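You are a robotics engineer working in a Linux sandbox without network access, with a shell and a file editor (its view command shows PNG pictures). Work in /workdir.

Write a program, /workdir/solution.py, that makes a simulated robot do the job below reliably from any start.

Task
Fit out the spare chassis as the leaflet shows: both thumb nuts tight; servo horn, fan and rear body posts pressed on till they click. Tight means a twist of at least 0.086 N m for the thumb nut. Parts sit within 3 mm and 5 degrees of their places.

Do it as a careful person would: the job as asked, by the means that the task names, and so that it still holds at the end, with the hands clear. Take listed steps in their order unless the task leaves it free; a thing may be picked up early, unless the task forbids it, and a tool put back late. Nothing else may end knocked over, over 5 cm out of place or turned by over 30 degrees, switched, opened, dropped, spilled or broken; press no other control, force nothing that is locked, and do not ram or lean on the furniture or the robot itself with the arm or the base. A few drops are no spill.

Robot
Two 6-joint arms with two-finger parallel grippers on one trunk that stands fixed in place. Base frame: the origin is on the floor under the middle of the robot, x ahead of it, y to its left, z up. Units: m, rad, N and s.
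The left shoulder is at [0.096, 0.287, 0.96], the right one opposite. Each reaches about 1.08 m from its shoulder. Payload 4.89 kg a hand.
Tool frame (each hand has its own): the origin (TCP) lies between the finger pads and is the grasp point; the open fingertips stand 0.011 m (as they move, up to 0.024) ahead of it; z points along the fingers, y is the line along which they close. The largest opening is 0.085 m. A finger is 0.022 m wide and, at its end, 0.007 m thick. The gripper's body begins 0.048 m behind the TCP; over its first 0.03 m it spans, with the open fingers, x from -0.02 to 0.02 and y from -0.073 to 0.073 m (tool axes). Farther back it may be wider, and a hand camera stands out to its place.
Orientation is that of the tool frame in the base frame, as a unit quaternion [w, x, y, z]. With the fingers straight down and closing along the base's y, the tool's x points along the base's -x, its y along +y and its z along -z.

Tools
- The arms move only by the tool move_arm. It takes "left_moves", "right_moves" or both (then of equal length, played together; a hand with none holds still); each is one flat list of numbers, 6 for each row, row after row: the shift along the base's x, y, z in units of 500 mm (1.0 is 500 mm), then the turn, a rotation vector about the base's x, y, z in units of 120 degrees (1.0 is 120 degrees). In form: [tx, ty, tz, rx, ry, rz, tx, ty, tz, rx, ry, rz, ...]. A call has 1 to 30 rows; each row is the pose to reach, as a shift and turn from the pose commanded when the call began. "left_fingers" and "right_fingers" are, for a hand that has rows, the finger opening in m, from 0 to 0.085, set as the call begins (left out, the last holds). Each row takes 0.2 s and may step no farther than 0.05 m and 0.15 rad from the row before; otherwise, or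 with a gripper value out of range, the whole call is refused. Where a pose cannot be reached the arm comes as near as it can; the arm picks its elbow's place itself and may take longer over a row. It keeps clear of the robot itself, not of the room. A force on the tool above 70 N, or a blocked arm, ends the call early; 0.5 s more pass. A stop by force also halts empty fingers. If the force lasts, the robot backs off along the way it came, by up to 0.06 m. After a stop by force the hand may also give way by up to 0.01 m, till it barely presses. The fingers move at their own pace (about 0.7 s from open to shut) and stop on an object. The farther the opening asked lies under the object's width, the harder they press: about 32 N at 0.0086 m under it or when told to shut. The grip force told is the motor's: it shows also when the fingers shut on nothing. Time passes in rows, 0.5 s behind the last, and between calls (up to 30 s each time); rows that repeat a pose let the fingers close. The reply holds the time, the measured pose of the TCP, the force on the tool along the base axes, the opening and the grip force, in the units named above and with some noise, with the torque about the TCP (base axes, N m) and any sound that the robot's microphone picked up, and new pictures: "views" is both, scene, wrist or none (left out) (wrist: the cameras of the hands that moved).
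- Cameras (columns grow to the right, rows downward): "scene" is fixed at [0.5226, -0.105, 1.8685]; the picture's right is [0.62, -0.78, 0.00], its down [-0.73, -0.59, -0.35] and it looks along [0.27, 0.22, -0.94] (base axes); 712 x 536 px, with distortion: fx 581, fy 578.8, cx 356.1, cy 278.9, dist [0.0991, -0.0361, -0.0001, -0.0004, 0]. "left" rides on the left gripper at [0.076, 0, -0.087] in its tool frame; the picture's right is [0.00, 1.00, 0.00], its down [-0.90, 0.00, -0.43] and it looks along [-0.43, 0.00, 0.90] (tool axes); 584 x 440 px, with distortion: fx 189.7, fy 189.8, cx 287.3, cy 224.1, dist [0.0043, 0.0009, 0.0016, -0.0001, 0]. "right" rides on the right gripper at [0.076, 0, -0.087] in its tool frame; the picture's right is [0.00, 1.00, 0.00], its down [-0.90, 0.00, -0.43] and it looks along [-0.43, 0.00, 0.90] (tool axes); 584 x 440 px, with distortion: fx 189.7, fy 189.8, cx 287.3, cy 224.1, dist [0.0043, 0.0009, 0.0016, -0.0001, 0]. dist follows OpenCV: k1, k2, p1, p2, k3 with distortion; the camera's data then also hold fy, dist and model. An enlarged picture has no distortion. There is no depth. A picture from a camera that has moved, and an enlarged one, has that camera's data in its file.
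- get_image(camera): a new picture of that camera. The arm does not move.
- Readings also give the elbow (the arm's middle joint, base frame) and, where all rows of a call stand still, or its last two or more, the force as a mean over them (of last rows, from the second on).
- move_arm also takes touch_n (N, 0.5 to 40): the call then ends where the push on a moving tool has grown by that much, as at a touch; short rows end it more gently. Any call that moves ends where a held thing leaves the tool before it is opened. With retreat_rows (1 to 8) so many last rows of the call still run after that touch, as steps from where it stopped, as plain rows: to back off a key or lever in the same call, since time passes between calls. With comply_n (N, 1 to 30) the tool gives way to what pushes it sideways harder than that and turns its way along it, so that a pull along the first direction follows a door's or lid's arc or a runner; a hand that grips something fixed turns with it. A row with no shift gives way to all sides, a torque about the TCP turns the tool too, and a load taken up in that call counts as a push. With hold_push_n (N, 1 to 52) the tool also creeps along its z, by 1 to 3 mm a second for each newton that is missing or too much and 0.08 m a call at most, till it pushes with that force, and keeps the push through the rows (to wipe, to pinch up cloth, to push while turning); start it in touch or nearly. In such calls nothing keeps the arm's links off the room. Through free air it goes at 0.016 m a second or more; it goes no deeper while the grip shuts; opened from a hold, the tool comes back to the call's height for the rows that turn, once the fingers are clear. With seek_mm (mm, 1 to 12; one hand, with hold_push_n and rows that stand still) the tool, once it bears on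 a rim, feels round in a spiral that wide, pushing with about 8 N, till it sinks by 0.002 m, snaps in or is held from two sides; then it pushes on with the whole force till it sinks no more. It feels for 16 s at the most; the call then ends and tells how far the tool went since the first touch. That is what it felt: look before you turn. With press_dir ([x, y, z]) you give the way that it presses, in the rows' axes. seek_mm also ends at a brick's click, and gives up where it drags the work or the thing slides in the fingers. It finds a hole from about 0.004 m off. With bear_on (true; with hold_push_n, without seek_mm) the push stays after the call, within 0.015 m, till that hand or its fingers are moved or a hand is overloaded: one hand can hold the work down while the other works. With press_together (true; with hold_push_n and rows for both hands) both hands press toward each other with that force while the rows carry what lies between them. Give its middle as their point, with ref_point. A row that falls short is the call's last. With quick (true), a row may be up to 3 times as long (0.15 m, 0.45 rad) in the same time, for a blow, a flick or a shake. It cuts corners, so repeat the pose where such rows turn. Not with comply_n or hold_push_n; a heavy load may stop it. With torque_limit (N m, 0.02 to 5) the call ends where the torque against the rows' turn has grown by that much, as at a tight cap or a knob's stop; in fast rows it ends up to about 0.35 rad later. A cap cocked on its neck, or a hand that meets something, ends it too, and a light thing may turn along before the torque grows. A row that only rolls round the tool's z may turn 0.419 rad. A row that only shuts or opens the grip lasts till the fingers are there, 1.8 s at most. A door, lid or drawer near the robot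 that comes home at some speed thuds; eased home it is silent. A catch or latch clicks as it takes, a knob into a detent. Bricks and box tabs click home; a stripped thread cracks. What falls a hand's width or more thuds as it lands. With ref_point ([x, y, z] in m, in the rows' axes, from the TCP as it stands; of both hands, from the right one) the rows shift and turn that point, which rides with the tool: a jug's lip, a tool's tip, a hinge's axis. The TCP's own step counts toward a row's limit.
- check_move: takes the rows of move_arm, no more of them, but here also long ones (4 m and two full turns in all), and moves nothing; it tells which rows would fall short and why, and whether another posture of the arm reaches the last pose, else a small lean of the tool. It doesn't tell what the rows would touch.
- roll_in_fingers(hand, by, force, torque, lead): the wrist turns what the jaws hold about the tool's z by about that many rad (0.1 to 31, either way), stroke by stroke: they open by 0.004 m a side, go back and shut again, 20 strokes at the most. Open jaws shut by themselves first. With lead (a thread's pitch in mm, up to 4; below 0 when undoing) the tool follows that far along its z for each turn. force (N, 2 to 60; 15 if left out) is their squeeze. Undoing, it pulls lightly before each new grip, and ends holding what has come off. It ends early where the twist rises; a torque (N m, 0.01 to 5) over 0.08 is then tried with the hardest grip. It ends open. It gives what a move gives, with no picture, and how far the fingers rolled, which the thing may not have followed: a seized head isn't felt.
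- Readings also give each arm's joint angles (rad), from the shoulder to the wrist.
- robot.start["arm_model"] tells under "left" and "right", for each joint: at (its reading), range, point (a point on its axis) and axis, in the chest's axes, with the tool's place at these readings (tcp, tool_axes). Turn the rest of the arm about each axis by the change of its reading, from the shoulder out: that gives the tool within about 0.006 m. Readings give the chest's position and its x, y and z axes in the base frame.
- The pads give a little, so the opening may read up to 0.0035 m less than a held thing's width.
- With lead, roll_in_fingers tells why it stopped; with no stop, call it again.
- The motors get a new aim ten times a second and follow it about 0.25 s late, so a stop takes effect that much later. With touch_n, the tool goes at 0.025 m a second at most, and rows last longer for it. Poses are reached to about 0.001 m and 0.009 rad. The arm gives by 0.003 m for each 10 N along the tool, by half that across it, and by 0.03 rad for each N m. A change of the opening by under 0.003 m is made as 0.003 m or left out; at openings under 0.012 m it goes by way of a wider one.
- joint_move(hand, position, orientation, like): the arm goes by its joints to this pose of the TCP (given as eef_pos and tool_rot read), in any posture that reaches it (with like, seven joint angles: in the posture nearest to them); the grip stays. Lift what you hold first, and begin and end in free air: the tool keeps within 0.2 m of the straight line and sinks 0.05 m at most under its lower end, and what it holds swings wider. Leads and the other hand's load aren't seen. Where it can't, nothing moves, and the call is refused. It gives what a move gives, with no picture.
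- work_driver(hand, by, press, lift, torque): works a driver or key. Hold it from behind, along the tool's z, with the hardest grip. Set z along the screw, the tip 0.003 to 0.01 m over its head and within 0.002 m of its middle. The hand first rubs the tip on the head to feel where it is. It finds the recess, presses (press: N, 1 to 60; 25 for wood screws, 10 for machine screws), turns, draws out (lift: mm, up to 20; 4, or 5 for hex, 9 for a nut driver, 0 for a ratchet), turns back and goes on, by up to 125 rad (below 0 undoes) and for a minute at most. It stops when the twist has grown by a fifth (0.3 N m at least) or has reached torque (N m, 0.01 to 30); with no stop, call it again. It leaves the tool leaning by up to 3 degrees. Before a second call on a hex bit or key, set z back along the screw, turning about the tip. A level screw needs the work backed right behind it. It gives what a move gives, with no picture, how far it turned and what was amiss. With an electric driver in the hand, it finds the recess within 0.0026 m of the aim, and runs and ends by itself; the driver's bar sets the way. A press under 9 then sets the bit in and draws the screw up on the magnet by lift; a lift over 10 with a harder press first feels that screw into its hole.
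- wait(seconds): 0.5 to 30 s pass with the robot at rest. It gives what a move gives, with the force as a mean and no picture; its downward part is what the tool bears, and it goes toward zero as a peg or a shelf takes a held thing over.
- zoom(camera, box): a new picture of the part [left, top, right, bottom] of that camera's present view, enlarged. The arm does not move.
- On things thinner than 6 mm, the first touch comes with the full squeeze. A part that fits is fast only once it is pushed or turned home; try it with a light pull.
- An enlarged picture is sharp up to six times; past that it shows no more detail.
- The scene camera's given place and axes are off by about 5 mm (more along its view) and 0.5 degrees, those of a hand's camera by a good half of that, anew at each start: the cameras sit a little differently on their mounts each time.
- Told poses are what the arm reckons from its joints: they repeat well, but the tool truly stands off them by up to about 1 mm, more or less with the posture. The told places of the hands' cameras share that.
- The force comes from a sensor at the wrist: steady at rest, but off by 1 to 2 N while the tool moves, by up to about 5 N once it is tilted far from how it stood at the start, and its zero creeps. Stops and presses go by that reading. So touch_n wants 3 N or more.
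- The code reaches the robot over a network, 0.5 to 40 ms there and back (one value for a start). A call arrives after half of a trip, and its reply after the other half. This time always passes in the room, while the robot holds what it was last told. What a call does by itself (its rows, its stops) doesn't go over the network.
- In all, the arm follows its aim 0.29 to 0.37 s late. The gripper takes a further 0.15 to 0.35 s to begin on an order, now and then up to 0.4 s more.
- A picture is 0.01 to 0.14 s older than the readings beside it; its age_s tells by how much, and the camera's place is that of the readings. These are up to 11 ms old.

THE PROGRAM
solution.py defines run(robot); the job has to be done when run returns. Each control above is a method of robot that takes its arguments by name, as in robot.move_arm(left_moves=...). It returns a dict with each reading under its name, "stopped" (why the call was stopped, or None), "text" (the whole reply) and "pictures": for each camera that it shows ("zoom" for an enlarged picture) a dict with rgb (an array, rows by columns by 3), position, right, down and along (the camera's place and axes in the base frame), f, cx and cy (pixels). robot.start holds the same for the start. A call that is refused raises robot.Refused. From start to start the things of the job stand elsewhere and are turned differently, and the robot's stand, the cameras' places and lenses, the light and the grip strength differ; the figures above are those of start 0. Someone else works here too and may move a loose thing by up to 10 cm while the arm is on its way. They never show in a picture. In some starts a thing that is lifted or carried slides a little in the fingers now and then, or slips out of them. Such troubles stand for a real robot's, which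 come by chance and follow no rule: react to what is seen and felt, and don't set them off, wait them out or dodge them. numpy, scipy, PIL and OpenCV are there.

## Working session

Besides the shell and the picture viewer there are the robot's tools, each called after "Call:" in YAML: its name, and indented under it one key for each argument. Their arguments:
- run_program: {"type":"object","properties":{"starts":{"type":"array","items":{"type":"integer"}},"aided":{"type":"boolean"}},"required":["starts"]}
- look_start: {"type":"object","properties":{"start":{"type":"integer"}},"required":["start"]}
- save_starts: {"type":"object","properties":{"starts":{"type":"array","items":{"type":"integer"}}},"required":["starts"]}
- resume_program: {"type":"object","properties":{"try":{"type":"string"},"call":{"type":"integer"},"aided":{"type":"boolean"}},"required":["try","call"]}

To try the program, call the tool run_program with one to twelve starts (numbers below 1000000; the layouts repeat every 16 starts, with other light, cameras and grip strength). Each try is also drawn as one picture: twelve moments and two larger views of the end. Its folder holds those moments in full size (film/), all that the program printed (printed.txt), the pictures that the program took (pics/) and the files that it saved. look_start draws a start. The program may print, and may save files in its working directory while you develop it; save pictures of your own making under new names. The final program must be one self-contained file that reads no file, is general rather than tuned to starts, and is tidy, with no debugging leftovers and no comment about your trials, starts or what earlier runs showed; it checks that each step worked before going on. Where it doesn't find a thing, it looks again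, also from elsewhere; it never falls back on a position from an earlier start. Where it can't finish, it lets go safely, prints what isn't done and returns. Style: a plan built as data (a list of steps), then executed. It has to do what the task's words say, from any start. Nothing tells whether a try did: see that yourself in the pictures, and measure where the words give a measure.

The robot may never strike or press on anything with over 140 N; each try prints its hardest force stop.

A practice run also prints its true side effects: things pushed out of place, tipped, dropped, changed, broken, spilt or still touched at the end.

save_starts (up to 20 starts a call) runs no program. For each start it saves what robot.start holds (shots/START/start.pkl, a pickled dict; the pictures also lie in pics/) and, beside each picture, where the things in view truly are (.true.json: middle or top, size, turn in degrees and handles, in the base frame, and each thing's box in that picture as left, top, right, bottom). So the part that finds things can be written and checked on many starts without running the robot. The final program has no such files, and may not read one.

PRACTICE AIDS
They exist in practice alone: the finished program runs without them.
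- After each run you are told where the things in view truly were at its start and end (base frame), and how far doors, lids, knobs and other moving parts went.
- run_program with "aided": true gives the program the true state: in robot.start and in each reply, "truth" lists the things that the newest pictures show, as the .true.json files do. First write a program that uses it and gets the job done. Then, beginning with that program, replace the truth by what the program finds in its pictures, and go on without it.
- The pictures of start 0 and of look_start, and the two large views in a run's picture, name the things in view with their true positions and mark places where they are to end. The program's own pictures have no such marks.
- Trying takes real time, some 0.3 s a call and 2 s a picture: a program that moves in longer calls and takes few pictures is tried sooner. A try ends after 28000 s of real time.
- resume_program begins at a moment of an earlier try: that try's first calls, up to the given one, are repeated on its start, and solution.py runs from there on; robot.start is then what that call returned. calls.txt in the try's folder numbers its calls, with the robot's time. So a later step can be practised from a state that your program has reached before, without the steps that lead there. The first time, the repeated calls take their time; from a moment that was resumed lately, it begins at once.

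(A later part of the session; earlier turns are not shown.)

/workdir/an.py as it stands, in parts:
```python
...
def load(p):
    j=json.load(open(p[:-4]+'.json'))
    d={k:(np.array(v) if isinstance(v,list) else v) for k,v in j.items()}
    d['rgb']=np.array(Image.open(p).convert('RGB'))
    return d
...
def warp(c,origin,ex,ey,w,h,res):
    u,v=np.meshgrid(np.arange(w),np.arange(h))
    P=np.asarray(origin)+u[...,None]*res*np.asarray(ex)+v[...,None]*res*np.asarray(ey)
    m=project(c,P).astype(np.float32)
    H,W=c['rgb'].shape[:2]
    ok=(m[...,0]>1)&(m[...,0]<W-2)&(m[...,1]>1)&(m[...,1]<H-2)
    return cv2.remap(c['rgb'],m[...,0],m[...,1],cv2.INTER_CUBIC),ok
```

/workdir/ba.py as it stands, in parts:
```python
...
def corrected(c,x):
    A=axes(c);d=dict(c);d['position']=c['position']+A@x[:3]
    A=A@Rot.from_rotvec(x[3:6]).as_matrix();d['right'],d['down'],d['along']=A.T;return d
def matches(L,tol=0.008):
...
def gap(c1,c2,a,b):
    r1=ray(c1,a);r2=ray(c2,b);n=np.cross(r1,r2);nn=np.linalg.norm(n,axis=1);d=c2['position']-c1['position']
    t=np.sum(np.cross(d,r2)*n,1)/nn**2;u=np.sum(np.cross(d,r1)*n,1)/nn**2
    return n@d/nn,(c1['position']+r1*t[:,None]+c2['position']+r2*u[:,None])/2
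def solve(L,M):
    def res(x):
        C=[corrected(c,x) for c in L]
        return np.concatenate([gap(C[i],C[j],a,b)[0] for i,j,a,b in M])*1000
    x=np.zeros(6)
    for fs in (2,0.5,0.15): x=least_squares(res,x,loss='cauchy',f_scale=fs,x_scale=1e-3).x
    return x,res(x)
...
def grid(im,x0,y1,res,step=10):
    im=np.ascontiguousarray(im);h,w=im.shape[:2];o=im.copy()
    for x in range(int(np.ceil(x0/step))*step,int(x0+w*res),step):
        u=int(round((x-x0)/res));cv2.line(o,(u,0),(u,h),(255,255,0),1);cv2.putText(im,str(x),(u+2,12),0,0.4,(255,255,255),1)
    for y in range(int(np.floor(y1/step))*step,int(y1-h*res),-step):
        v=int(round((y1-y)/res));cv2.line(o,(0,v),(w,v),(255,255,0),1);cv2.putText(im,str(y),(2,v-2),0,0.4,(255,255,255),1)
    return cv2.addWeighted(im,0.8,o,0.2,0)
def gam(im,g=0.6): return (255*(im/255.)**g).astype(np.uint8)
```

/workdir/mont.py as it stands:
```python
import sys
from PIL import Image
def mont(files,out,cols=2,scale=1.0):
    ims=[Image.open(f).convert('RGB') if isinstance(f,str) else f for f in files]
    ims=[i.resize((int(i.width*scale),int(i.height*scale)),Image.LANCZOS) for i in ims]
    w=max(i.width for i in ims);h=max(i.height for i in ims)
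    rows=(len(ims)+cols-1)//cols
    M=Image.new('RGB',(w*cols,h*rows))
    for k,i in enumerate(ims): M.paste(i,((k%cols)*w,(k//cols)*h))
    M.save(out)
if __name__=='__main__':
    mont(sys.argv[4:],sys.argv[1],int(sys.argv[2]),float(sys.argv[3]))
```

View /workdir/v/a.png

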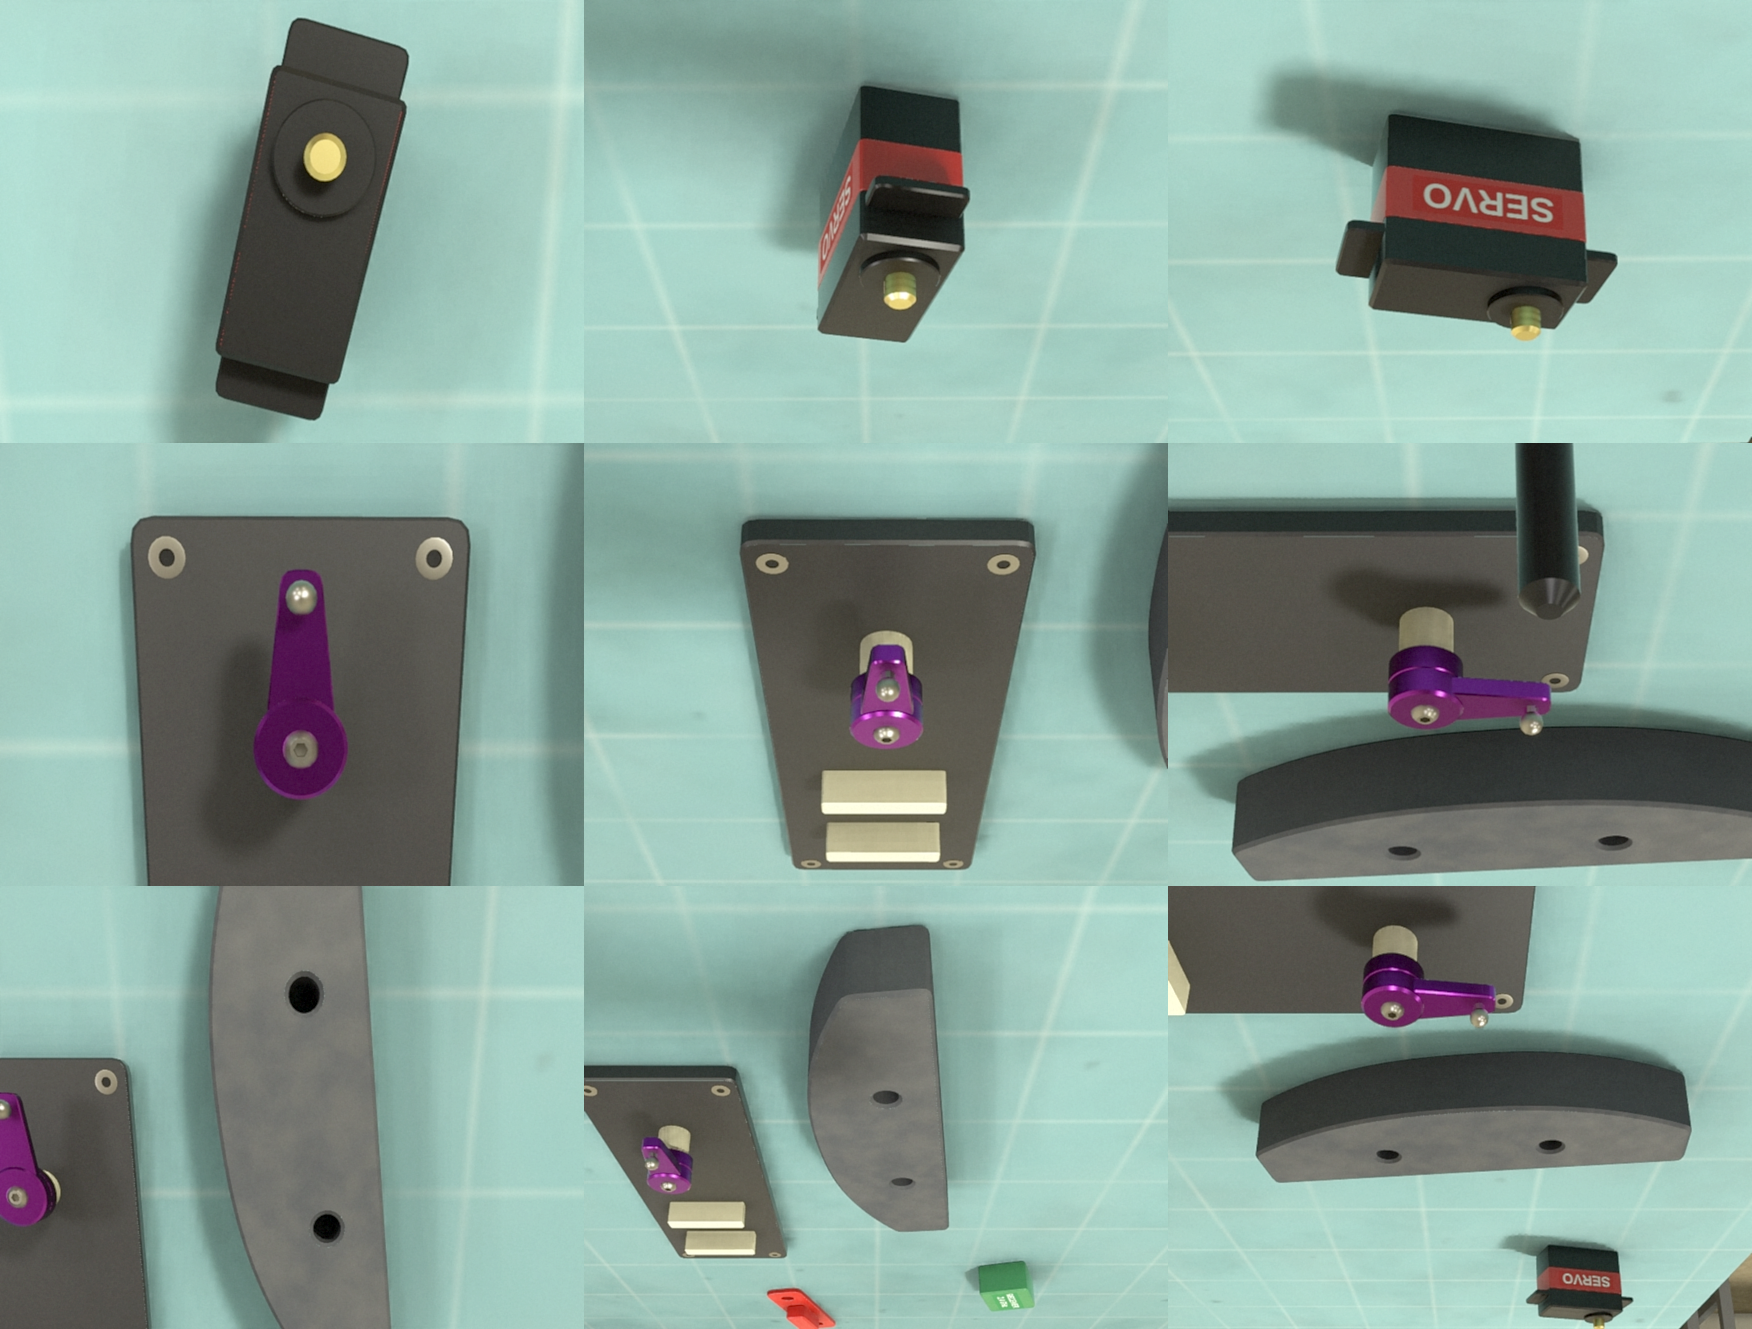

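View /workdir/v/b.png

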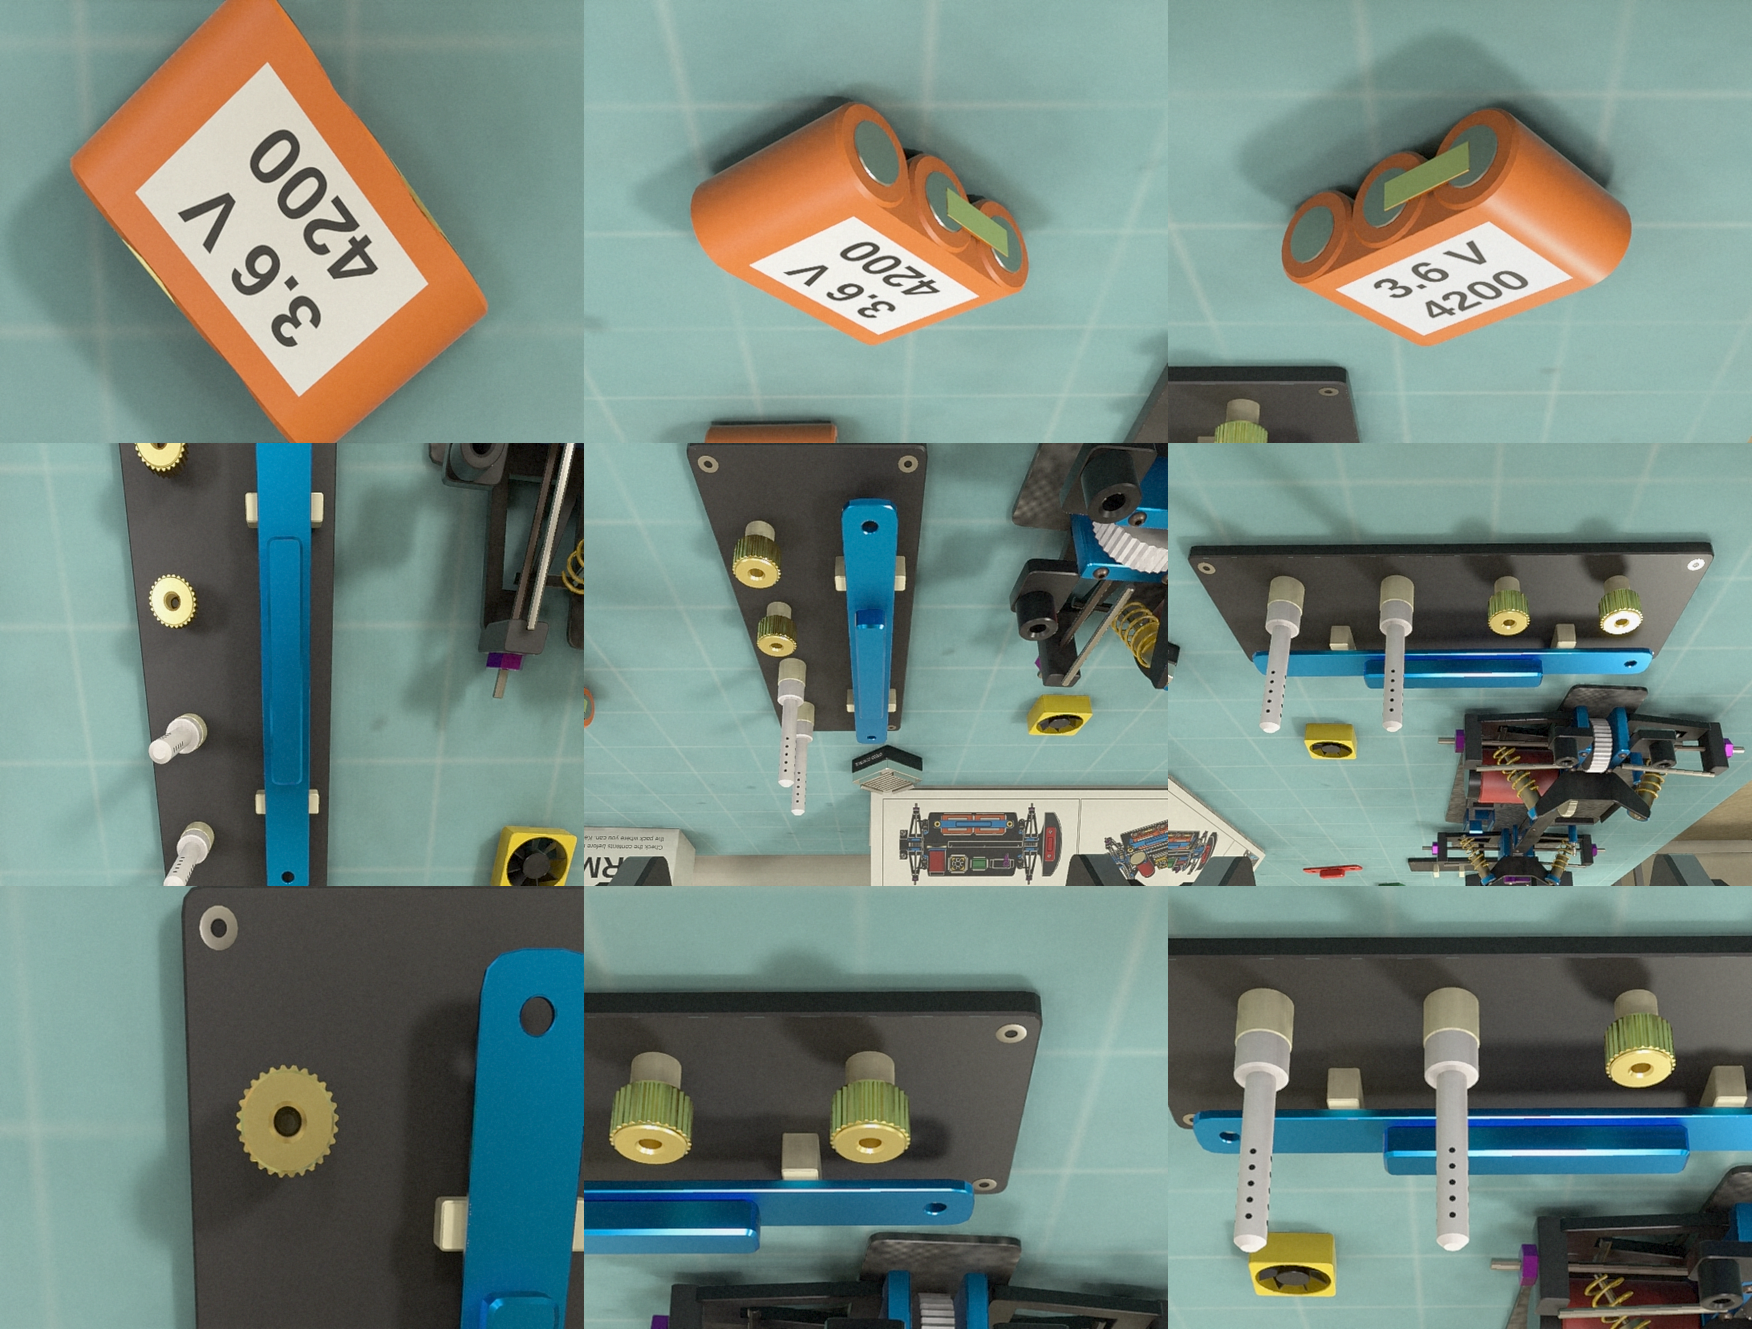

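View /workdir/v/c.png

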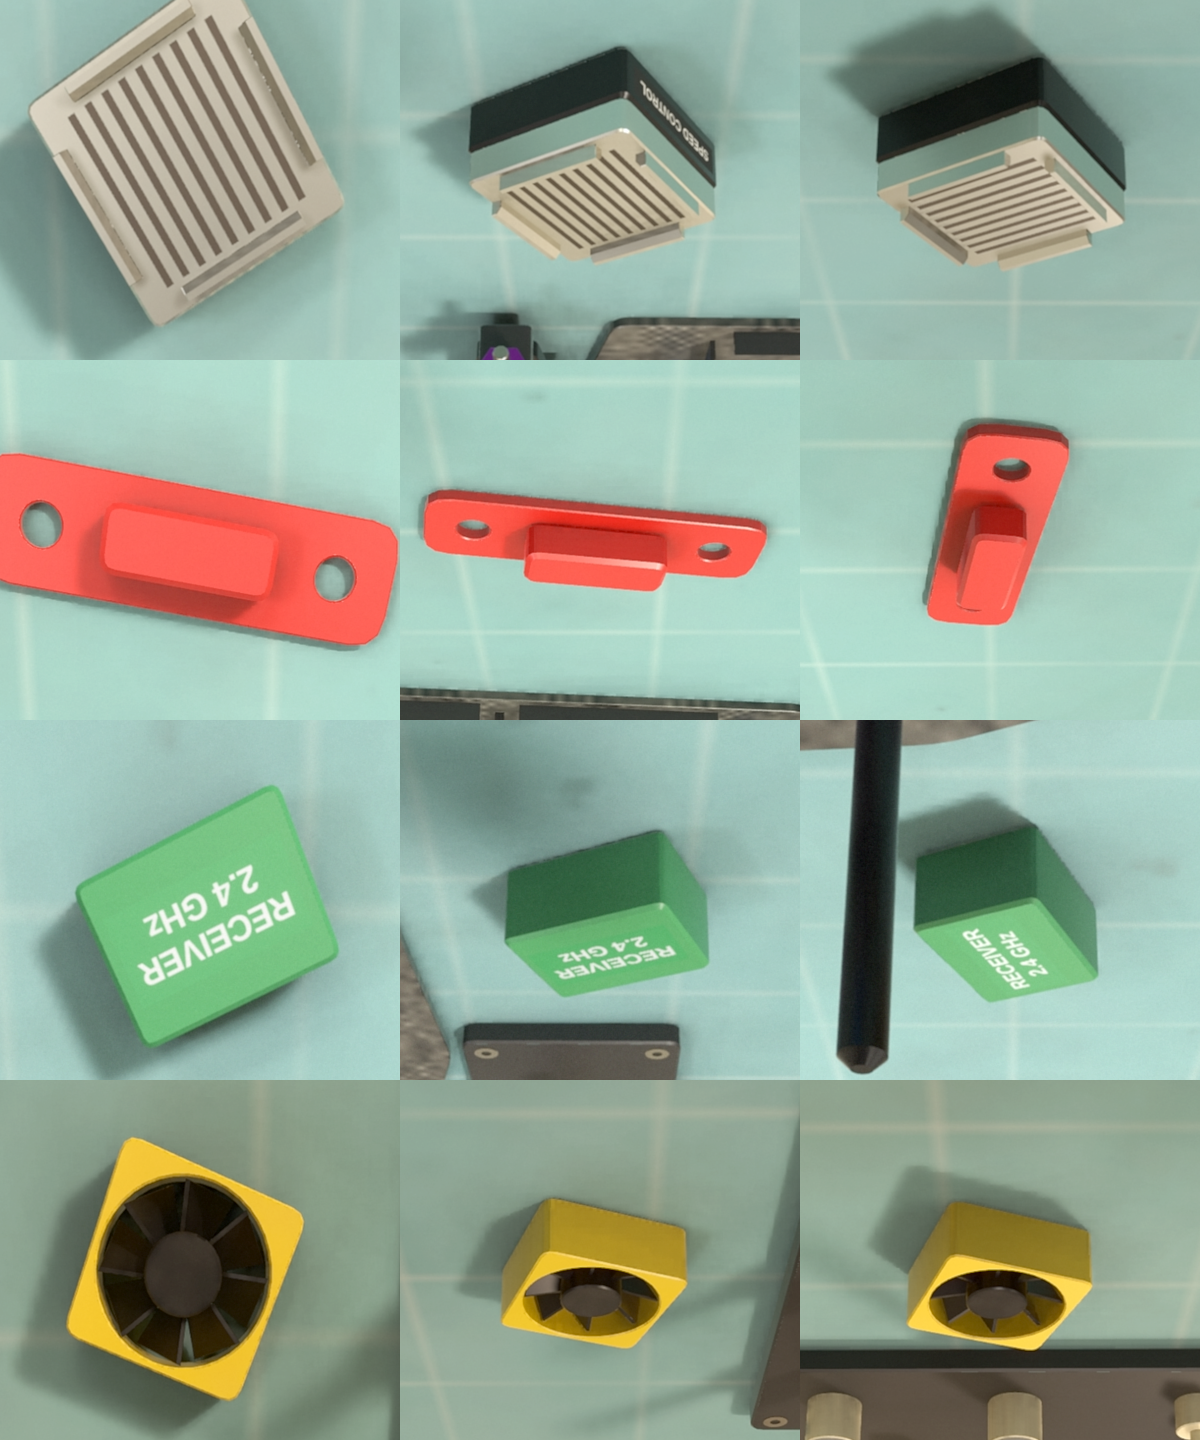

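```bash
cd /workdir
mkdir -p src; cat > vis0.py <<'E'
import numpy as np, cv2
from scipy.spatial import ConvexHull
from scipy.spatial.transform import Rotation as Rot
MM=0.001
def circle(d,x=0,y=0,n=24):
    a=np.arange(n)*2*np.pi/n
    return np.stack([x+d/2*np.cos(a),y+d/2*np.sin(a)],1)
def rect(w,d,r=0.01,x=0,y=0):
    out=[]
    for k,(sx,sy) in enumerate(((1,1),(-1,1),(-1,-1),(1,-1))):
        a=np.radians(90*k+np.array([0,30,60,90]))
        out.append(np.stack([x+sx*(w/2-r)+r*np.cos(a),y+sy*(d/2-r)+r*np.sin(a)],1))
    return np.concatenate(out)
def prism(o,z0,z1,b0=0.0,b1=None):
    o=np.asarray(o,float);b1=b0 if b1 is None else b1
    mid=(o.max(0)+o.min(0))/2;half=(o.max(0)-o.min(0))/2
    lv=[(z0,b0)]+([(z0+b0,0)] if b0 else [])+([(z1-b1,0)] if b1 else [])+[(z1,b1)]
    return np.concatenate([np.c_[mid+(o-mid)*(1-i/half),np.full(len(o),z)] for z,i in lv])
def alongy(v): return v[:,[0,2,1]]
def rod(a,b,d):
    a,b=np.array(a,float),np.array(b,float);R=Rot.align_vectors([b-a],[[0,0,1]])[0].as_matrix()
    return a+prism(circle(d,n=12),0,np.linalg.norm(b-a))@R.T
def mark(o,z): return np.c_[o,np.full(len(o),z)]
def project(c,P):
    q=P-c['position'];z=q@c['along']
    return np.stack([c['f']*(q@c['right'])/z+c['cx'],c['f']*(q@c['down'])/z+c['cy']],-1)
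def planes(v):
    e=ConvexHull(v).equations
    return e[np.unique(np.round(e,6),axis=0,return_index=True)[1]]
def hidden(P,eye,eq,grow):
    a=P@eq[:,:3].T+eq[:,3]-grow; b=eq[:,:3]@eye+eq[:,3]-grow
    with np.errstate(divide='ignore',invalid='ignore'): t=a/(a-b)
    lo=np.where((a>0)&(b<=0),t,0).max(1);hi=np.where((a<=0)&(b>0),t,1).min(1)
    return (lo<hi)&~((a>0)&(b>0)).any(1)
def samples(model,R,t,c,step=0.001):
    """-> list of (solid index, i, j, frac)"""
    eye=R.T@(c['position']-t);V=[v*MM for k,v in model];E=[planes(v) if k[0]!='m' else None for (k,_),v in zip(model,V)]
    out=[]
    for s,((kind,_),v) in enumerate(zip(model,V)):
        if kind=='o' or (kind=='m' and eye[2]<v[0,2]): continue
        uv=project(c,v@R.T+t);h=ConvexHull(uv).vertices;h2=np.roll(h,-1)
        L=np.linalg.norm(v[h2]-v[h],axis=1);cum=np.r_[0,np.cumsum(L)]
        d=np.arange(step/2,cum[-1],step);k=np.searchsorted(cum,d)-1;fr=(d-cum[k])/L[k]
        i,j=h[k],h2[k];P=v[i]+(v[j]-v[i])*fr[:,None]
        q=project(c,P@R.T+t);H,W=c['rgb'].shape[:2]
        ok=(q[:,0]>8)&(q[:,0]<W-8)&(q[:,1]>8)&(q[:,1]<H-8)
        for s2,e in enumerate(E):
            if s2!=s and e is not None and ok.any(): ok[ok]=~hidden(P[ok],eye,e,-0.0001 if kind=='m' else 0.0002)
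        out+=[(s,a,b,f) for a,b,f in zip(i[ok],j[ok],fr[ok])]
    return out
def points(model,S):
    off=np.cumsum([0]+[len(v) for k,v in model]);V=np.concatenate([v for k,v in model])*MM
    S=np.array(S);s=off[S[:,0].astype(int)];a=V[s+S[:,1].astype(int)];b=V[s+S[:,2].astype(int)]
    return a+(b-a)*S[:,3:],b-a
def feat(c):
    if 'feat' not in c:
        L=np.log(cv2.GaussianBlur(c['rgb'].astype(np.float32),(0,0),0.8)+20)
        c['feat']=L-0.6*L.mean(2,keepdims=True)
    return c['feat']
def search(c,P,T,reach):
    """edge offsets along N"""
    D=P-c['position'];T=T/np.linalg.norm(T,axis=1,keepdims=True);N=np.cross(D,T);N/=np.linalg.norm(N,axis=1,keepdims=True)
    px=np.median(D@c['along'])/c['f'];s=np.arange(-int(reach/px*2)-3,int(reach/px*2)+4)*px/2
    prof=0
    for tau in(-0.0003,0,0.0003):
        q=project(c,P[:,None]+T[:,None]*tau+N[:,None]*s[:,None]).astype(np.float32)
        prof=prof+cv2.remap(feat(c),q[...,0],q[...,1],cv2.INTER_LINEAR,borderMode=cv2.BORDER_REPLICATE)/3
    g=np.linalg.norm(prof[:,4:]-prof[:,:-4],axis=2);s=s[2:-2]
    peak=(g[:,1:-1]>g[:,:-2])&(g[:,1:-1]>=g[:,2:])
    sub=s[1:-1]+px/4*(g[:,:-2]-g[:,2:])/np.minimum(g[:,:-2]-2*g[:,1:-1]+g[:,2:],-1e-6)*peak
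    sc=peak*g[:,1:-1]*np.exp(-0.5*(sub/reach*1.5)**2);k=sc.argmax(1);r=np.arange(len(P))
    return N,sub[r,k],g[r,k+1]*peak[r,k]
E
cat > dims.py <<'E'
from vis0 import *
import pickle,json,sys
from ba import corrected,axes,matches,gap,gam
from scipy.optimize import least_squares
from PIL import Image
from mont import mont
import os
np.set_printoptions(precision=3,suppress=True,linewidth=200)
def views(run,name):
    f=run+'/cal3.pkl'
    if not os.path.exists(f):
        L=pickle.load(open(run+'/log.pkl','rb'));out=[]
        for h in('left','right'):
            K=[c for c in L if c['hand']==h and c['name']=='cal']
            if not K: continue
            M=matches(K)
            def res(x):
                C=[corrected(c,x) for c in K];G=[gap(C[i],C[j],a,b) for i,j,a,b in M]
                return np.concatenate([g[0] for g in G]+[g[1][:,2]-0.744 for g in G])*1000
            x=np.zeros(6)
            for fs in(3,.5,.15): x=least_squares(res,x,loss='cauchy',f_scale=fs,x_scale=1e-3).x
            print(run,h,x[:3]*1000,np.degrees(x[3:]))
            out+=[corrected(c,x) for c in L if c['hand']==h]
        pickle.dump(out,open(f,'wb'))
    return [c for c in pickle.load(open(f,'rb')) if c['name']==name]
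def fit(build,dims,V,t,yaw,reaches=(3,2,1.2,.8,.6,.5,.5),sig=1.0,out=None,vs=0.35,step=0.0007,tilt=1e-4):
    names=list(dims);d0=np.array([dims[n] for n in names],float);d=d0.copy();t=np.array(t,float);R=Rot.from_euler('z',yaw,degrees=True).as_matrix()
    off=np.zeros((len(V),3));nd=len(d)
    B=lambda d:build(type('D',(),dict(zip(names,d))))
    for it,reach in enumerate(reaches):
        m=B(d);mj=[B(d+0.01*np.eye(nd)[k]) for k in range(nd)];J=[];r=[];w=[];dbg=[]
        for vi,c in enumerate(V):
            S=samples(m,R,t+off[vi],c,step)
            if not S: continue
            X,T=points(m,S);P=X@R.T+t+off[vi]
            N,s,g=search(c,P,T@R.T,reach*MM)
            Jv=np.zeros((len(P),6+nd+3*len(V)));Jv[:,:3]=N;Jv[:,3:6]=np.cross(P-t,N)*1000
            for k in range(nd): Jv[:,6+k]=np.sum(((points(mj[k],S)[0]-X)@R.T)*N,1)/0.01*1000
            Jv[:,6+nd+3*vi:9+nd+3*vi]=N
            J.append(Jv);r.append(s*1000);w.append(np.clip(g/0.12,0,1)**2);dbg.append((c,P,N,s))
        J,r,w=map(np.concatenate,(J,r,w))
        pr=np.r_[[0.01]*3,1/tilt,1/tilt,1,np.full(nd,1/(sig if it>0 else 0.01)),np.full(3*len(V),1/vs)];cur=np.r_[np.zeros(6),d-d0,off.ravel()*1000]
        x=np.zeros(J.shape[1])
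        for k in range(12):
            e=r-J@x;W=w/(1+(e/(reach*0.3))**2)/0.5**2
            H=J.T@(J*W[:,None])+np.diag(pr**2);x=np.linalg.solve(H,J.T@(W*r)-pr**2*cur)
        t+=x[:3]*MM;R=Rot.from_rotvec(x[3:6]).as_matrix()@R;d+=x[6:6+nd];off+=x[6+nd:].reshape(-1,3)*MM
    sd=np.sqrt(np.diag(np.linalg.inv(H)))
    print('t',t*1000,'yaw %.2f'%np.degrees(np.arctan2(R[1,0],R[0,0])),'med %.3f'%np.median(abs(e)),'off %.2f'%(abs(off).max()*1000))
    print('  '+' '.join(f'{n}={v:.2f}'+('?' if s>0.3 else '') for n,v,s in zip(names,d,sd[6:])))
    ims=[]
    for c,P,N,s in dbg:
        im=cv2.resize(gam(c['rgb'],.7),None,fx=2,fy=2,interpolation=cv2.INTER_CUBIC);q=project(c,P)*2+.5
        for (u,v),e in zip(q,s): cv2.circle(im,(int(u*16),int(v*16)),16,(0,255,0) if abs(e)<0.00025 else (255,0,255),-1,cv2.LINE_AA,4)
        lo=np.maximum(q.min(0)-20,0).astype(int);hi=(q.max(0)+20).astype(int)
        ims.append(Image.fromarray(im[lo[1]:hi[1],lo[0]:hi[0]]))
    return ims,t,R,dict(zip(names,d))
E
cat > d1.py <<'E'
from dims import *
r11='runs/007_start11';I=[]
def servo(d): return [('s',prism(rect(d.L,d.W,d.r),0,d.H,d.b)),('s',prism(rect(d.TL,d.TW,2),d.t0,d.t1,0.4)),('s',prism(circle(d.bd,d.sx),d.H-1,d.bh,0,0.4)),('s',prism(circle(d.sd,d.sx),d.H,d.sh,0,d.sb))]
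I+=fit(servo,dict(L=40,W=20,r=1.5,H=34,b=.7,TL=54,TW=18,t0=26,t1=28.5,bd=15,sx=-10,bh=35.5,sd=6,sh=41,sb=.8),views(r11,'steering servo'),[.676,.591,.74],-14)[0][1:3]
def horn(d): return [('s',prism(circle(d.D),0,d.H,d.b)),('s',prism(np.r_[circle(d.w0,0,0),circle(d.w1,0,-d.l)],d.a0,d.a1,0.4)),('s',prism(circle(d.bd,0,-d.by),d.a1+1.5,d.bh,1.2,1.4)),('m',mark(circle(d.sd),d.H)),('s',prism(circle(d.pd),-d.ph,1))]
I+=fit(horn,dict(D=15,H=10.5,b=.6,w0=11,w1=6.5,l=21.5,a0=6,a1=10,bd=4.8,by=20,bh=16,sd=5.5,pd=11,ph=10),views(r11,'servo horn'),[.7535,.36,.756],-90)[0][1:3]
def bump(d):
    y=np.linspace(-1,1,15);return [('s',prism(np.r_[np.c_[-d.W/2+d.c*abs(y)**d.p,y*d.L/2],rect(6,d.L,3,d.W/2-3)],0,d.H,d.b)),('m',mark(circle(d.hd,d.hx,d.hy),d.H)),('m',mark(circle(d.hd,d.hx,-d.hy),d.H))]
I+=fit(bump,dict(W=42,L=148,c=20,p=2.2,H=22,b=.8,hd=9,hx=4,hy=24),views(r11,'foam bumper'),[.736,.435,.74],97,sig=2)[0][1:3]
def pack(d): return [('s',alongy(prism(np.r_[circle(d.D,d.c,d.D/2),circle(d.D,-d.c,d.D/2)],-d.W/2,d.W/2,d.b))),('m',mark(rect(d.lw,d.lh),d.D))]
I+=fit(pack,dict(D=23,c=23,W=44,b=.8,lw=44,lh=30),views(r11,'saddle pack'),[.687,-.278,.74],-140)[0][1:3]
def strap(d): return [('s',prism(rect(d.L,d.W,d.r),0,d.T,d.b)),('s',prism(rect(d.rl,d.rw,2),1,d.H,0,d.rb)),('m',mark(circle(d.hd,d.hx),d.T)),('m',mark(circle(d.hd,-d.hx),d.T))]
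I+=fit(strap,dict(L=180,W=18,r=5,T=3,b=.4,rl=70,rw=10,H=12,rb=1,hd=5.5,hx=81.5),views(r11,'battery strap'),[.82,-.131,.756],0)[0][1:3]
def nut(d): return [('s',prism(circle(d.D),0,d.H,d.b)),('m',mark(circle(d.hd),d.H)),('s',prism(circle(d.pd),-d.ph,1))]
I+=fit(nut,dict(D=16,H=11,b=.5,hd=5,pd=10,ph=9),views(r11,'thumb nut'),[.754,-.17,.754],0)[0][1:3]
def post(d): return [('s',prism(circle(d.D),1,d.H,0,d.b)),('s',prism(circle(d.cd),0,d.ch,.3)),('s',prism(circle(d.pd),-d.ph,0.1))]
I+=fit(post,dict(D=7,H=54,b=1.5,cd=12,ch=8,pd=13,ph=10),views(r11,'body post'),[.842,-.17,.756],0,sig=2)[0][0:2]
def esc(d): return [('s',prism(rect(d.L,d.W,d.r),0,d.H,d.b))]+[('s',prism(rect(d.t,d.rl,x=s*d.rx),d.H-1,d.rh,0,.2)) for s in(1,-1)]+[('s',prism(rect(d.rl,d.t,y=s*d.rx),d.H-1,d.rh,0,.2)) for s in(1,-1)]+[('m',mark(rect(d.fl,d.fw,y=d.fp*(k-4)),d.H)) for k in range(9)]
I+=fit(esc,dict(L=38,W=36,r=2,H=18,b=.6,t=2,rl=24,rx=16,rh=21,fl=28,fw=1.2,fp=2.9),views('runs/007_start3','speed control'),[.659,.158,.74],-149,reaches=(2,1.2,.8,.5,.5,.4,.4))[0][0:2]
def plate(d): return [('s',prism(rect(d.L,d.W,d.r),0,d.T,d.b)),('s',prism(rect(d.rl,d.rw,2),1,d.H,0,d.rb)),('m',mark(circle(d.hd,d.hx),d.T)),('m',mark(circle(d.hd,-d.hx),d.T))]
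I+=fit(plate,dict(L=78,W=22,r=5,T=3,b=.4,rl=30,rw=12,H=12,rb=1,hd=8,hx=26),views('runs/007_start14','bumper plate'),[.655,.168,.74],80)[0][1:3]
def box(d): return [('s',prism(rect(d.L,d.W,d.r),0,d.H,d.b))]
I+=fit(box,dict(L=34,W=26,r=2,H=17,b=.8),views('runs/007_start10','radio receiver'),[.657,.369,.74],-65)[0][1:3]
def fan(d): return [('s',prism(rect(d.L,d.L,d.r),0,d.H,d.b)),('m',mark(circle(d.hd),d.H))]
I+=fit(fan,dict(L=29,r=2,H=12,b=.4,hd=27),views('runs/007_start12','cooling fan'),[.846,-.277,.74],158)[0][1:3]
for i in I: i.thumbnail((400,330))
mont(I,'v/a.png',5)
E
python3 d1.py
```

```text
runs/007_start11 left [-1.341 -1.394 -2.14 ] [-0.02   0.133  0.216]
runs/007_start11 right [ 0.733 -0.486 -5.155] [-0.057  0.48   0.092]
t [675.706 592.012 740.433] yaw -14.34 med 0.055 off 0.37
  L=39.91 W=19.86 r=1.35 H=33.80 b=0.77 TL=53.82 TW=17.92 t0=25.00 t1=27.34 bd=14.60 sx=-9.97 bh=36.07 sd=5.91 sh=41.02? sb=0.94?
t [753.915 360.554 756.347] yaw -90.11 med 0.068 off 0.37
  D=14.95 H=10.95 b=0.57 w0=11.43? w1=6.64 l=21.72 a0=6.01 a1=10.01 bd=4.59 by=21.00 bh=15.78 sd=5.62 pd=11.22 ph=10.12
t [735.566 435.41  741.11 ] yaw 96.77 med 0.037 off 0.36
  W=40.72? L=146.79? c=19.79 p=2.41 H=20.34 b=-0.64 hd=9.00? hx=4.00? hy=24.00?
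t [ 686.758 -277.841  739.665] yaw -140.11 med 0.055 off 0.66
  D=23.24 c=23.10 W=44.16 b=1.35 lw=44.72 lh=30.56
t [ 819.172 -130.87   756.675] yaw 0.02 med 0.143 off 0.49
  L=181.20? W=18.18 r=5.48? T=2.39 b=0.26 rl=70.63? rw=9.71 H=12.01? rb=0.88? hd=4.78 hx=81.47
t [ 753.223 -169.694  754.602] yaw -2.03 med 0.075 off 0.47
  D=16.01 H=9.86 b=0.30 hd=4.28 pd=10.23 ph=8.83
t [ 841.562 -169.482  757.097] yaw -2.73 med 0.037 off 0.42
  D=7.26 H=53.20? b=1.68? cd=12.82 ch=9.59? pd=13.35 ph=10.98?
runs/007_start3 left [ 1.432  2.049 -1.907] [-0.297 -0.055 -0.115]
t [658.849 157.784 739.822] yaw -148.60 med 0.051 off 0.72
  L=37.08 W=36.18 r=3.06? H=17.76 b=1.77 t=1.80 rl=23.63? rx=15.73 rh=20.47 fl=27.40? fw=1.95 fp=3.02
runs/007_start14 left [ 2.527  1.429 -5.143] [ 0.193 -0.027  0.059]
t [654.68  168.994 740.557] yaw 80.45 med 0.056 off 0.42
  L=78.04 W=21.88 r=5.26 T=2.51 b=0.06 rl=31.61 rw=11.98 H=11.59? rb=0.81? hd=7.56 hx=27.95
runs/007_start10 left [-1.629 -1.743 -3.591] [-0.143  0.285  0.332]
t [656.561 368.307 739.989] yaw -65.39 med 0.054 off 0.30
  L=33.85 W=26.14 r=1.79 H=17.14? b=0.74
runs/007_start12 right [ 2.52  -1.266 -1.971] [ 0.14   0.109 -0.042]
t [ 844.903 -277.22   739.836] yaw 158.33 med 0.056 off 0.25
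  L=29.52 r=2.67 H=11.68 b=0.04 hd=26.70
```

View /workdir/v/a.png

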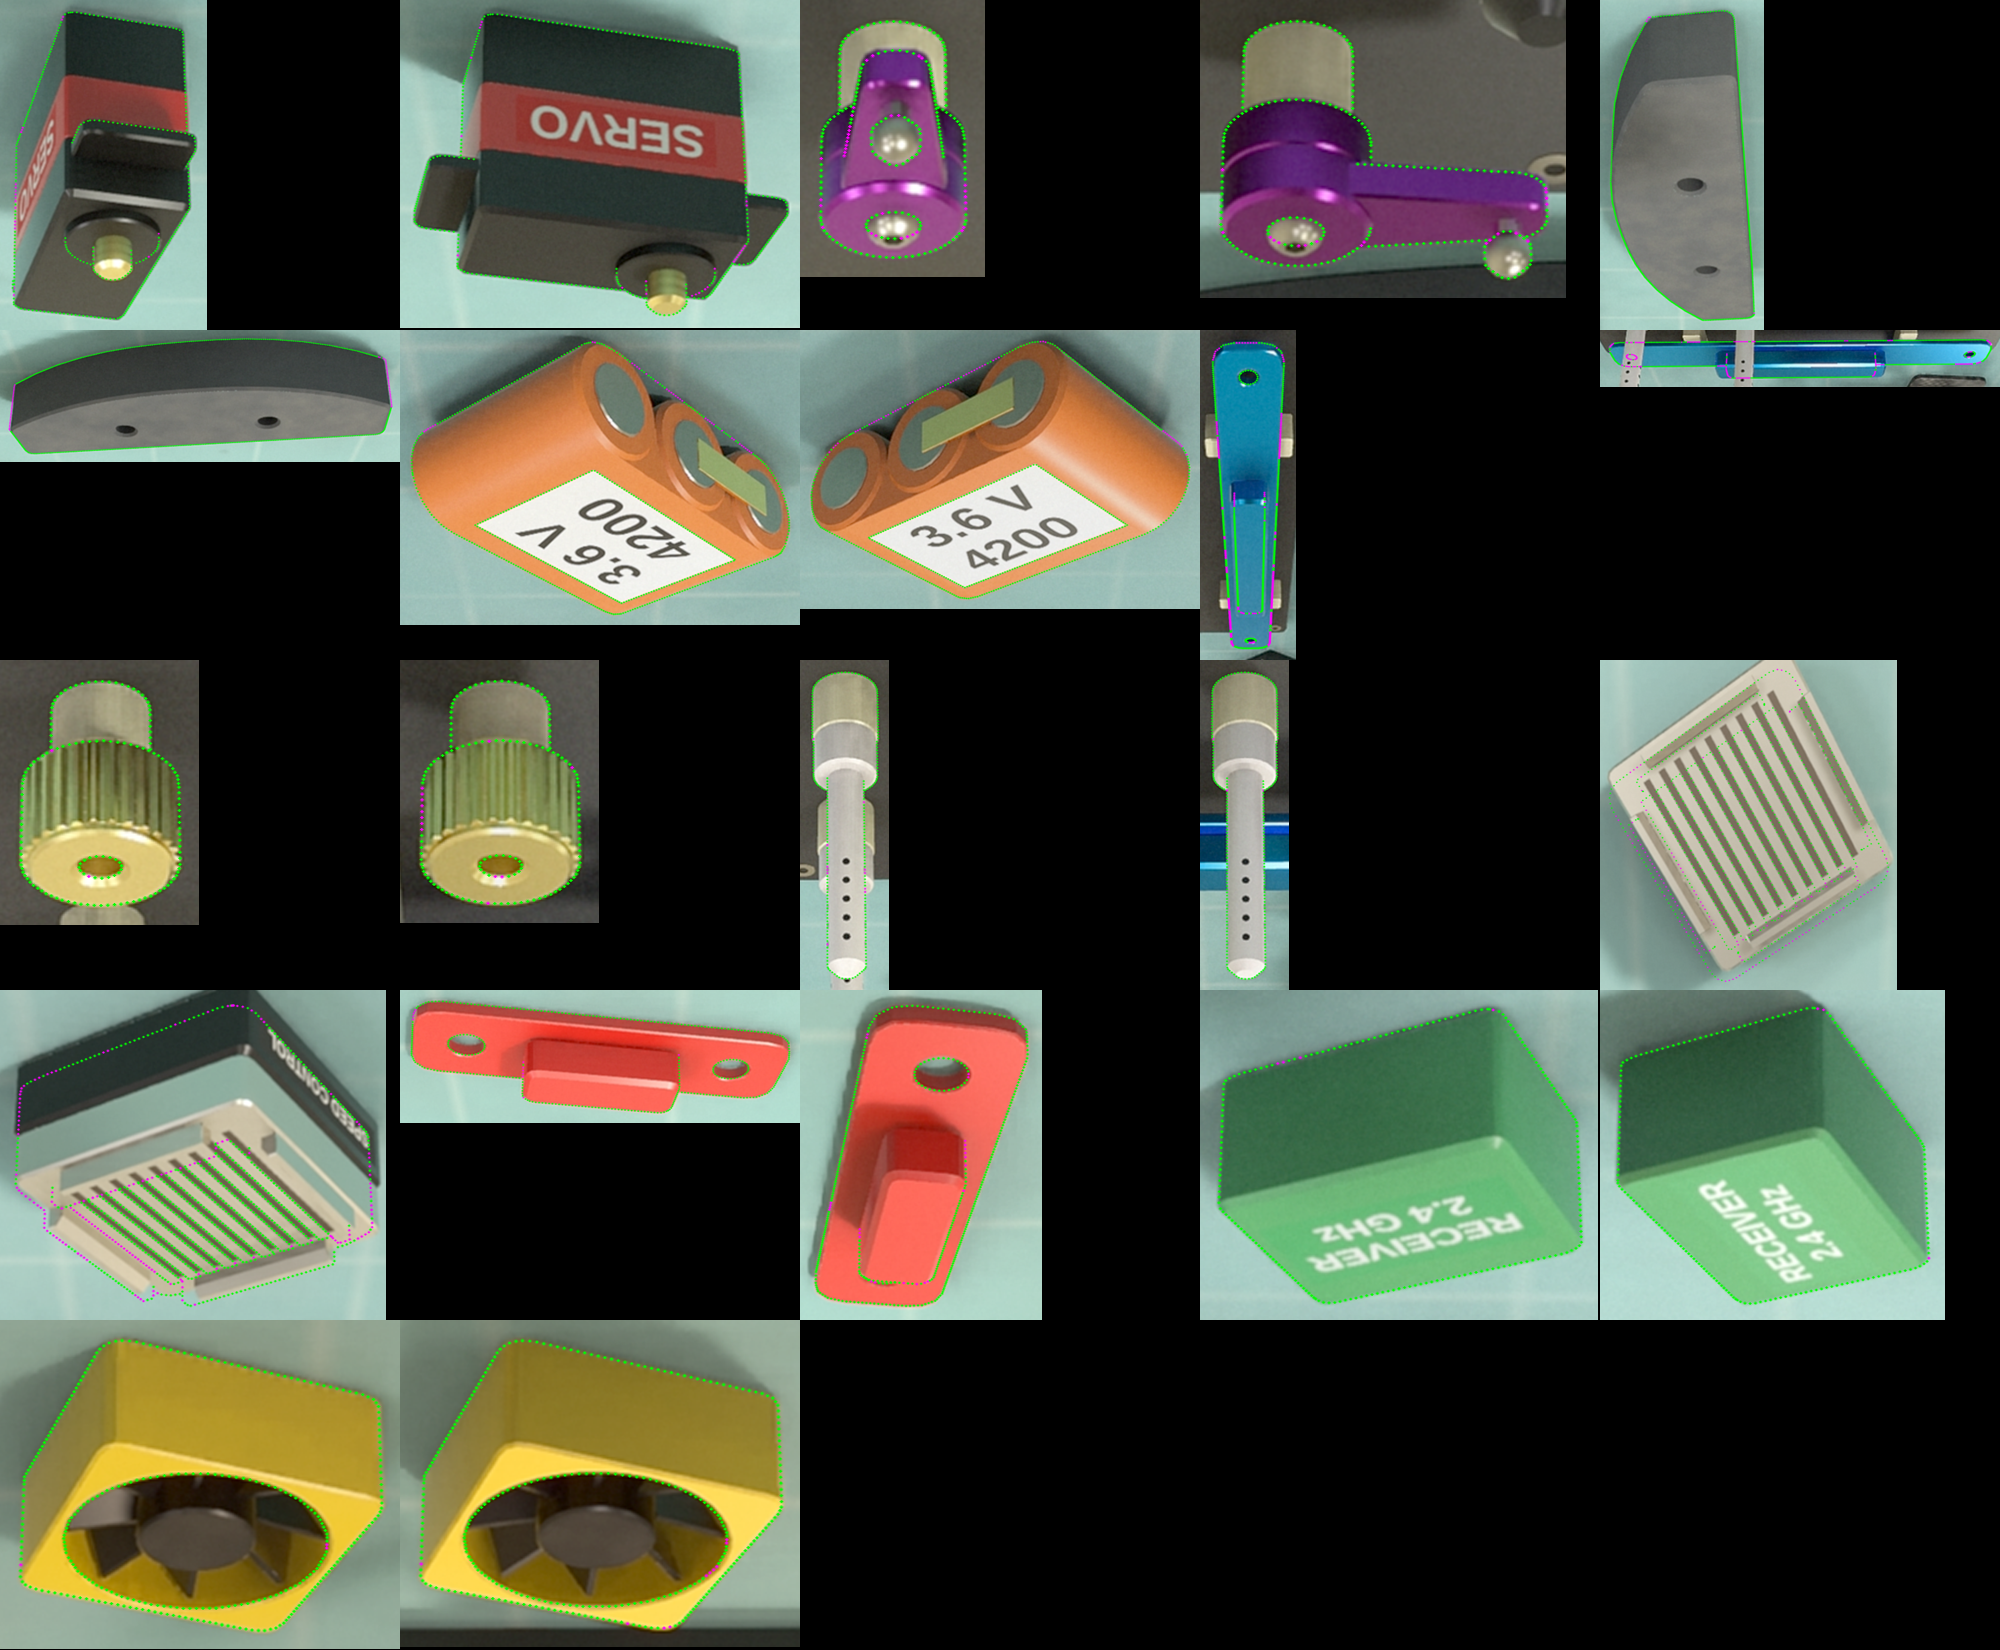

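```bash
cd /workdir; cat > d2.py <<'E'
from dims import *
from ba import grid,warp
C=pickle.load(open('runs/006_start6/cal2.pkl','rb'))
A=Rot.from_euler('z',-81.28,degrees=True).as_matrix();O=np.array([0.665,0.255,0.7402])+A@[0.0005,0.00085,0]
N={c['name']:c for c in C}
def side(n,y,x0,x1,z1=80,res=0.2):
    im,ok=warp(N[n],O+A@[x0*MM,y*MM,z1*MM],A[:,0],-A[:,2],int((x1-x0)/res),int(z1/res),res*MM);return Image.fromarray(grid(gam(im),x0,z1,res))
def front(n,x,y0,y1,z1=80,res=0.2):
    im,ok=warp(N[n],O+A@[x*MM,y0*MM,z1*MM],A[:,1],-A[:,2],int((y1-y0)/res),int(z1/res),res*MM);return Image.fromarray(grid(gam(im),y0,z1,res))
mont([side('o0,-0.125',-47,-135,-45),side('o0,0.125',-47,70,160),side('o0,-0.125',-28,-180,-90),side('o0,0.125',-26,100,190),
 front('o-90,0.125',120,-70,20),front('o90,-0.125',-96,-20,70),front('o90,0.125',174,-45,45),front('o-90,0.125',80,-10,80),
 side('o0,0',33,-80,10,),side('o0,0',-70,-60,30),side('o0,0',-8,-10,80),side('o0,0.125',0,60,150)],'v/a.png',4)
E
python3 d2.py; cat > d3.py <<'E'
from dims import *
r11='runs/007_start11';I=[]
def bump(d):
    y=np.linspace(-1,1,15);return [('s',prism(np.r_[np.c_[-d.W/2+d.c*abs(y)**d.p,y*d.L/2],rect(6,d.L,3,d.W/2-3)],0,d.H,0.8)),('m',mark(circle(d.hd,d.hx,d.hy),d.H)),('m',mark(circle(d.hd,d.hx,-d.hy),d.H))]
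I+=fit(bump,dict(W=42,L=148,c=20,p=2.4,H=22,hd=9,hx=4,hy=28),views(r11,'foam bumper'),[.7356,.4354,.74],96.8,sig=2)[0][0:3]
def esc(d): return [('s',prism(rect(d.L,d.W,d.r),0,d.H,d.b))]+[('s',prism(rect(d.t,d.rl,x=s*d.rx),d.H-1,d.rh,0,.2)) for s in(1,-1)]+[('s',prism(rect(d.rl,d.t,y=s*d.rx),d.H-1,d.rh,0,.2)) for s in(1,-1)]
V=views('runs/007_start3','speed control')
im,t,R,d=fit(esc,dict(L=38,W=36,r=2,H=18,b=.6,t=2,rl=24,rx=16,rh=21),V,[.659,.158,.74],-149,reaches=(4,3,2,1.2,.8,.5,.5,.4,.4));I+=im[:3]
from ba import grid,warp
for z in(d['H'],):
  im,ok=warp(V[0],t+R@[-.022,.022,z*MM],R[:,0],-R[:,1],440,440,0.0001);I.append(Image.fromarray(grid(im,-22,22,.1,5)))
for i in I: i.thumbnail((450,440))
mont(I,'v/b.png',4)
E
python3 d3.py
```

```text
t [735.571 435.384 740.367] yaw 96.77 med 0.042 off 0.36
  W=42.03 L=148.11 c=20.43 p=2.41 H=21.78 hd=7.56 hx=5.02 hy=27.95
t [656.657 158.172 739.719] yaw -148.63 med 0.072 off 0.62
  L=37.67 W=35.49 r=1.41 H=17.95? b=0.30? t=0.58 rl=21.49 rx=15.83 rh=22.35?
```

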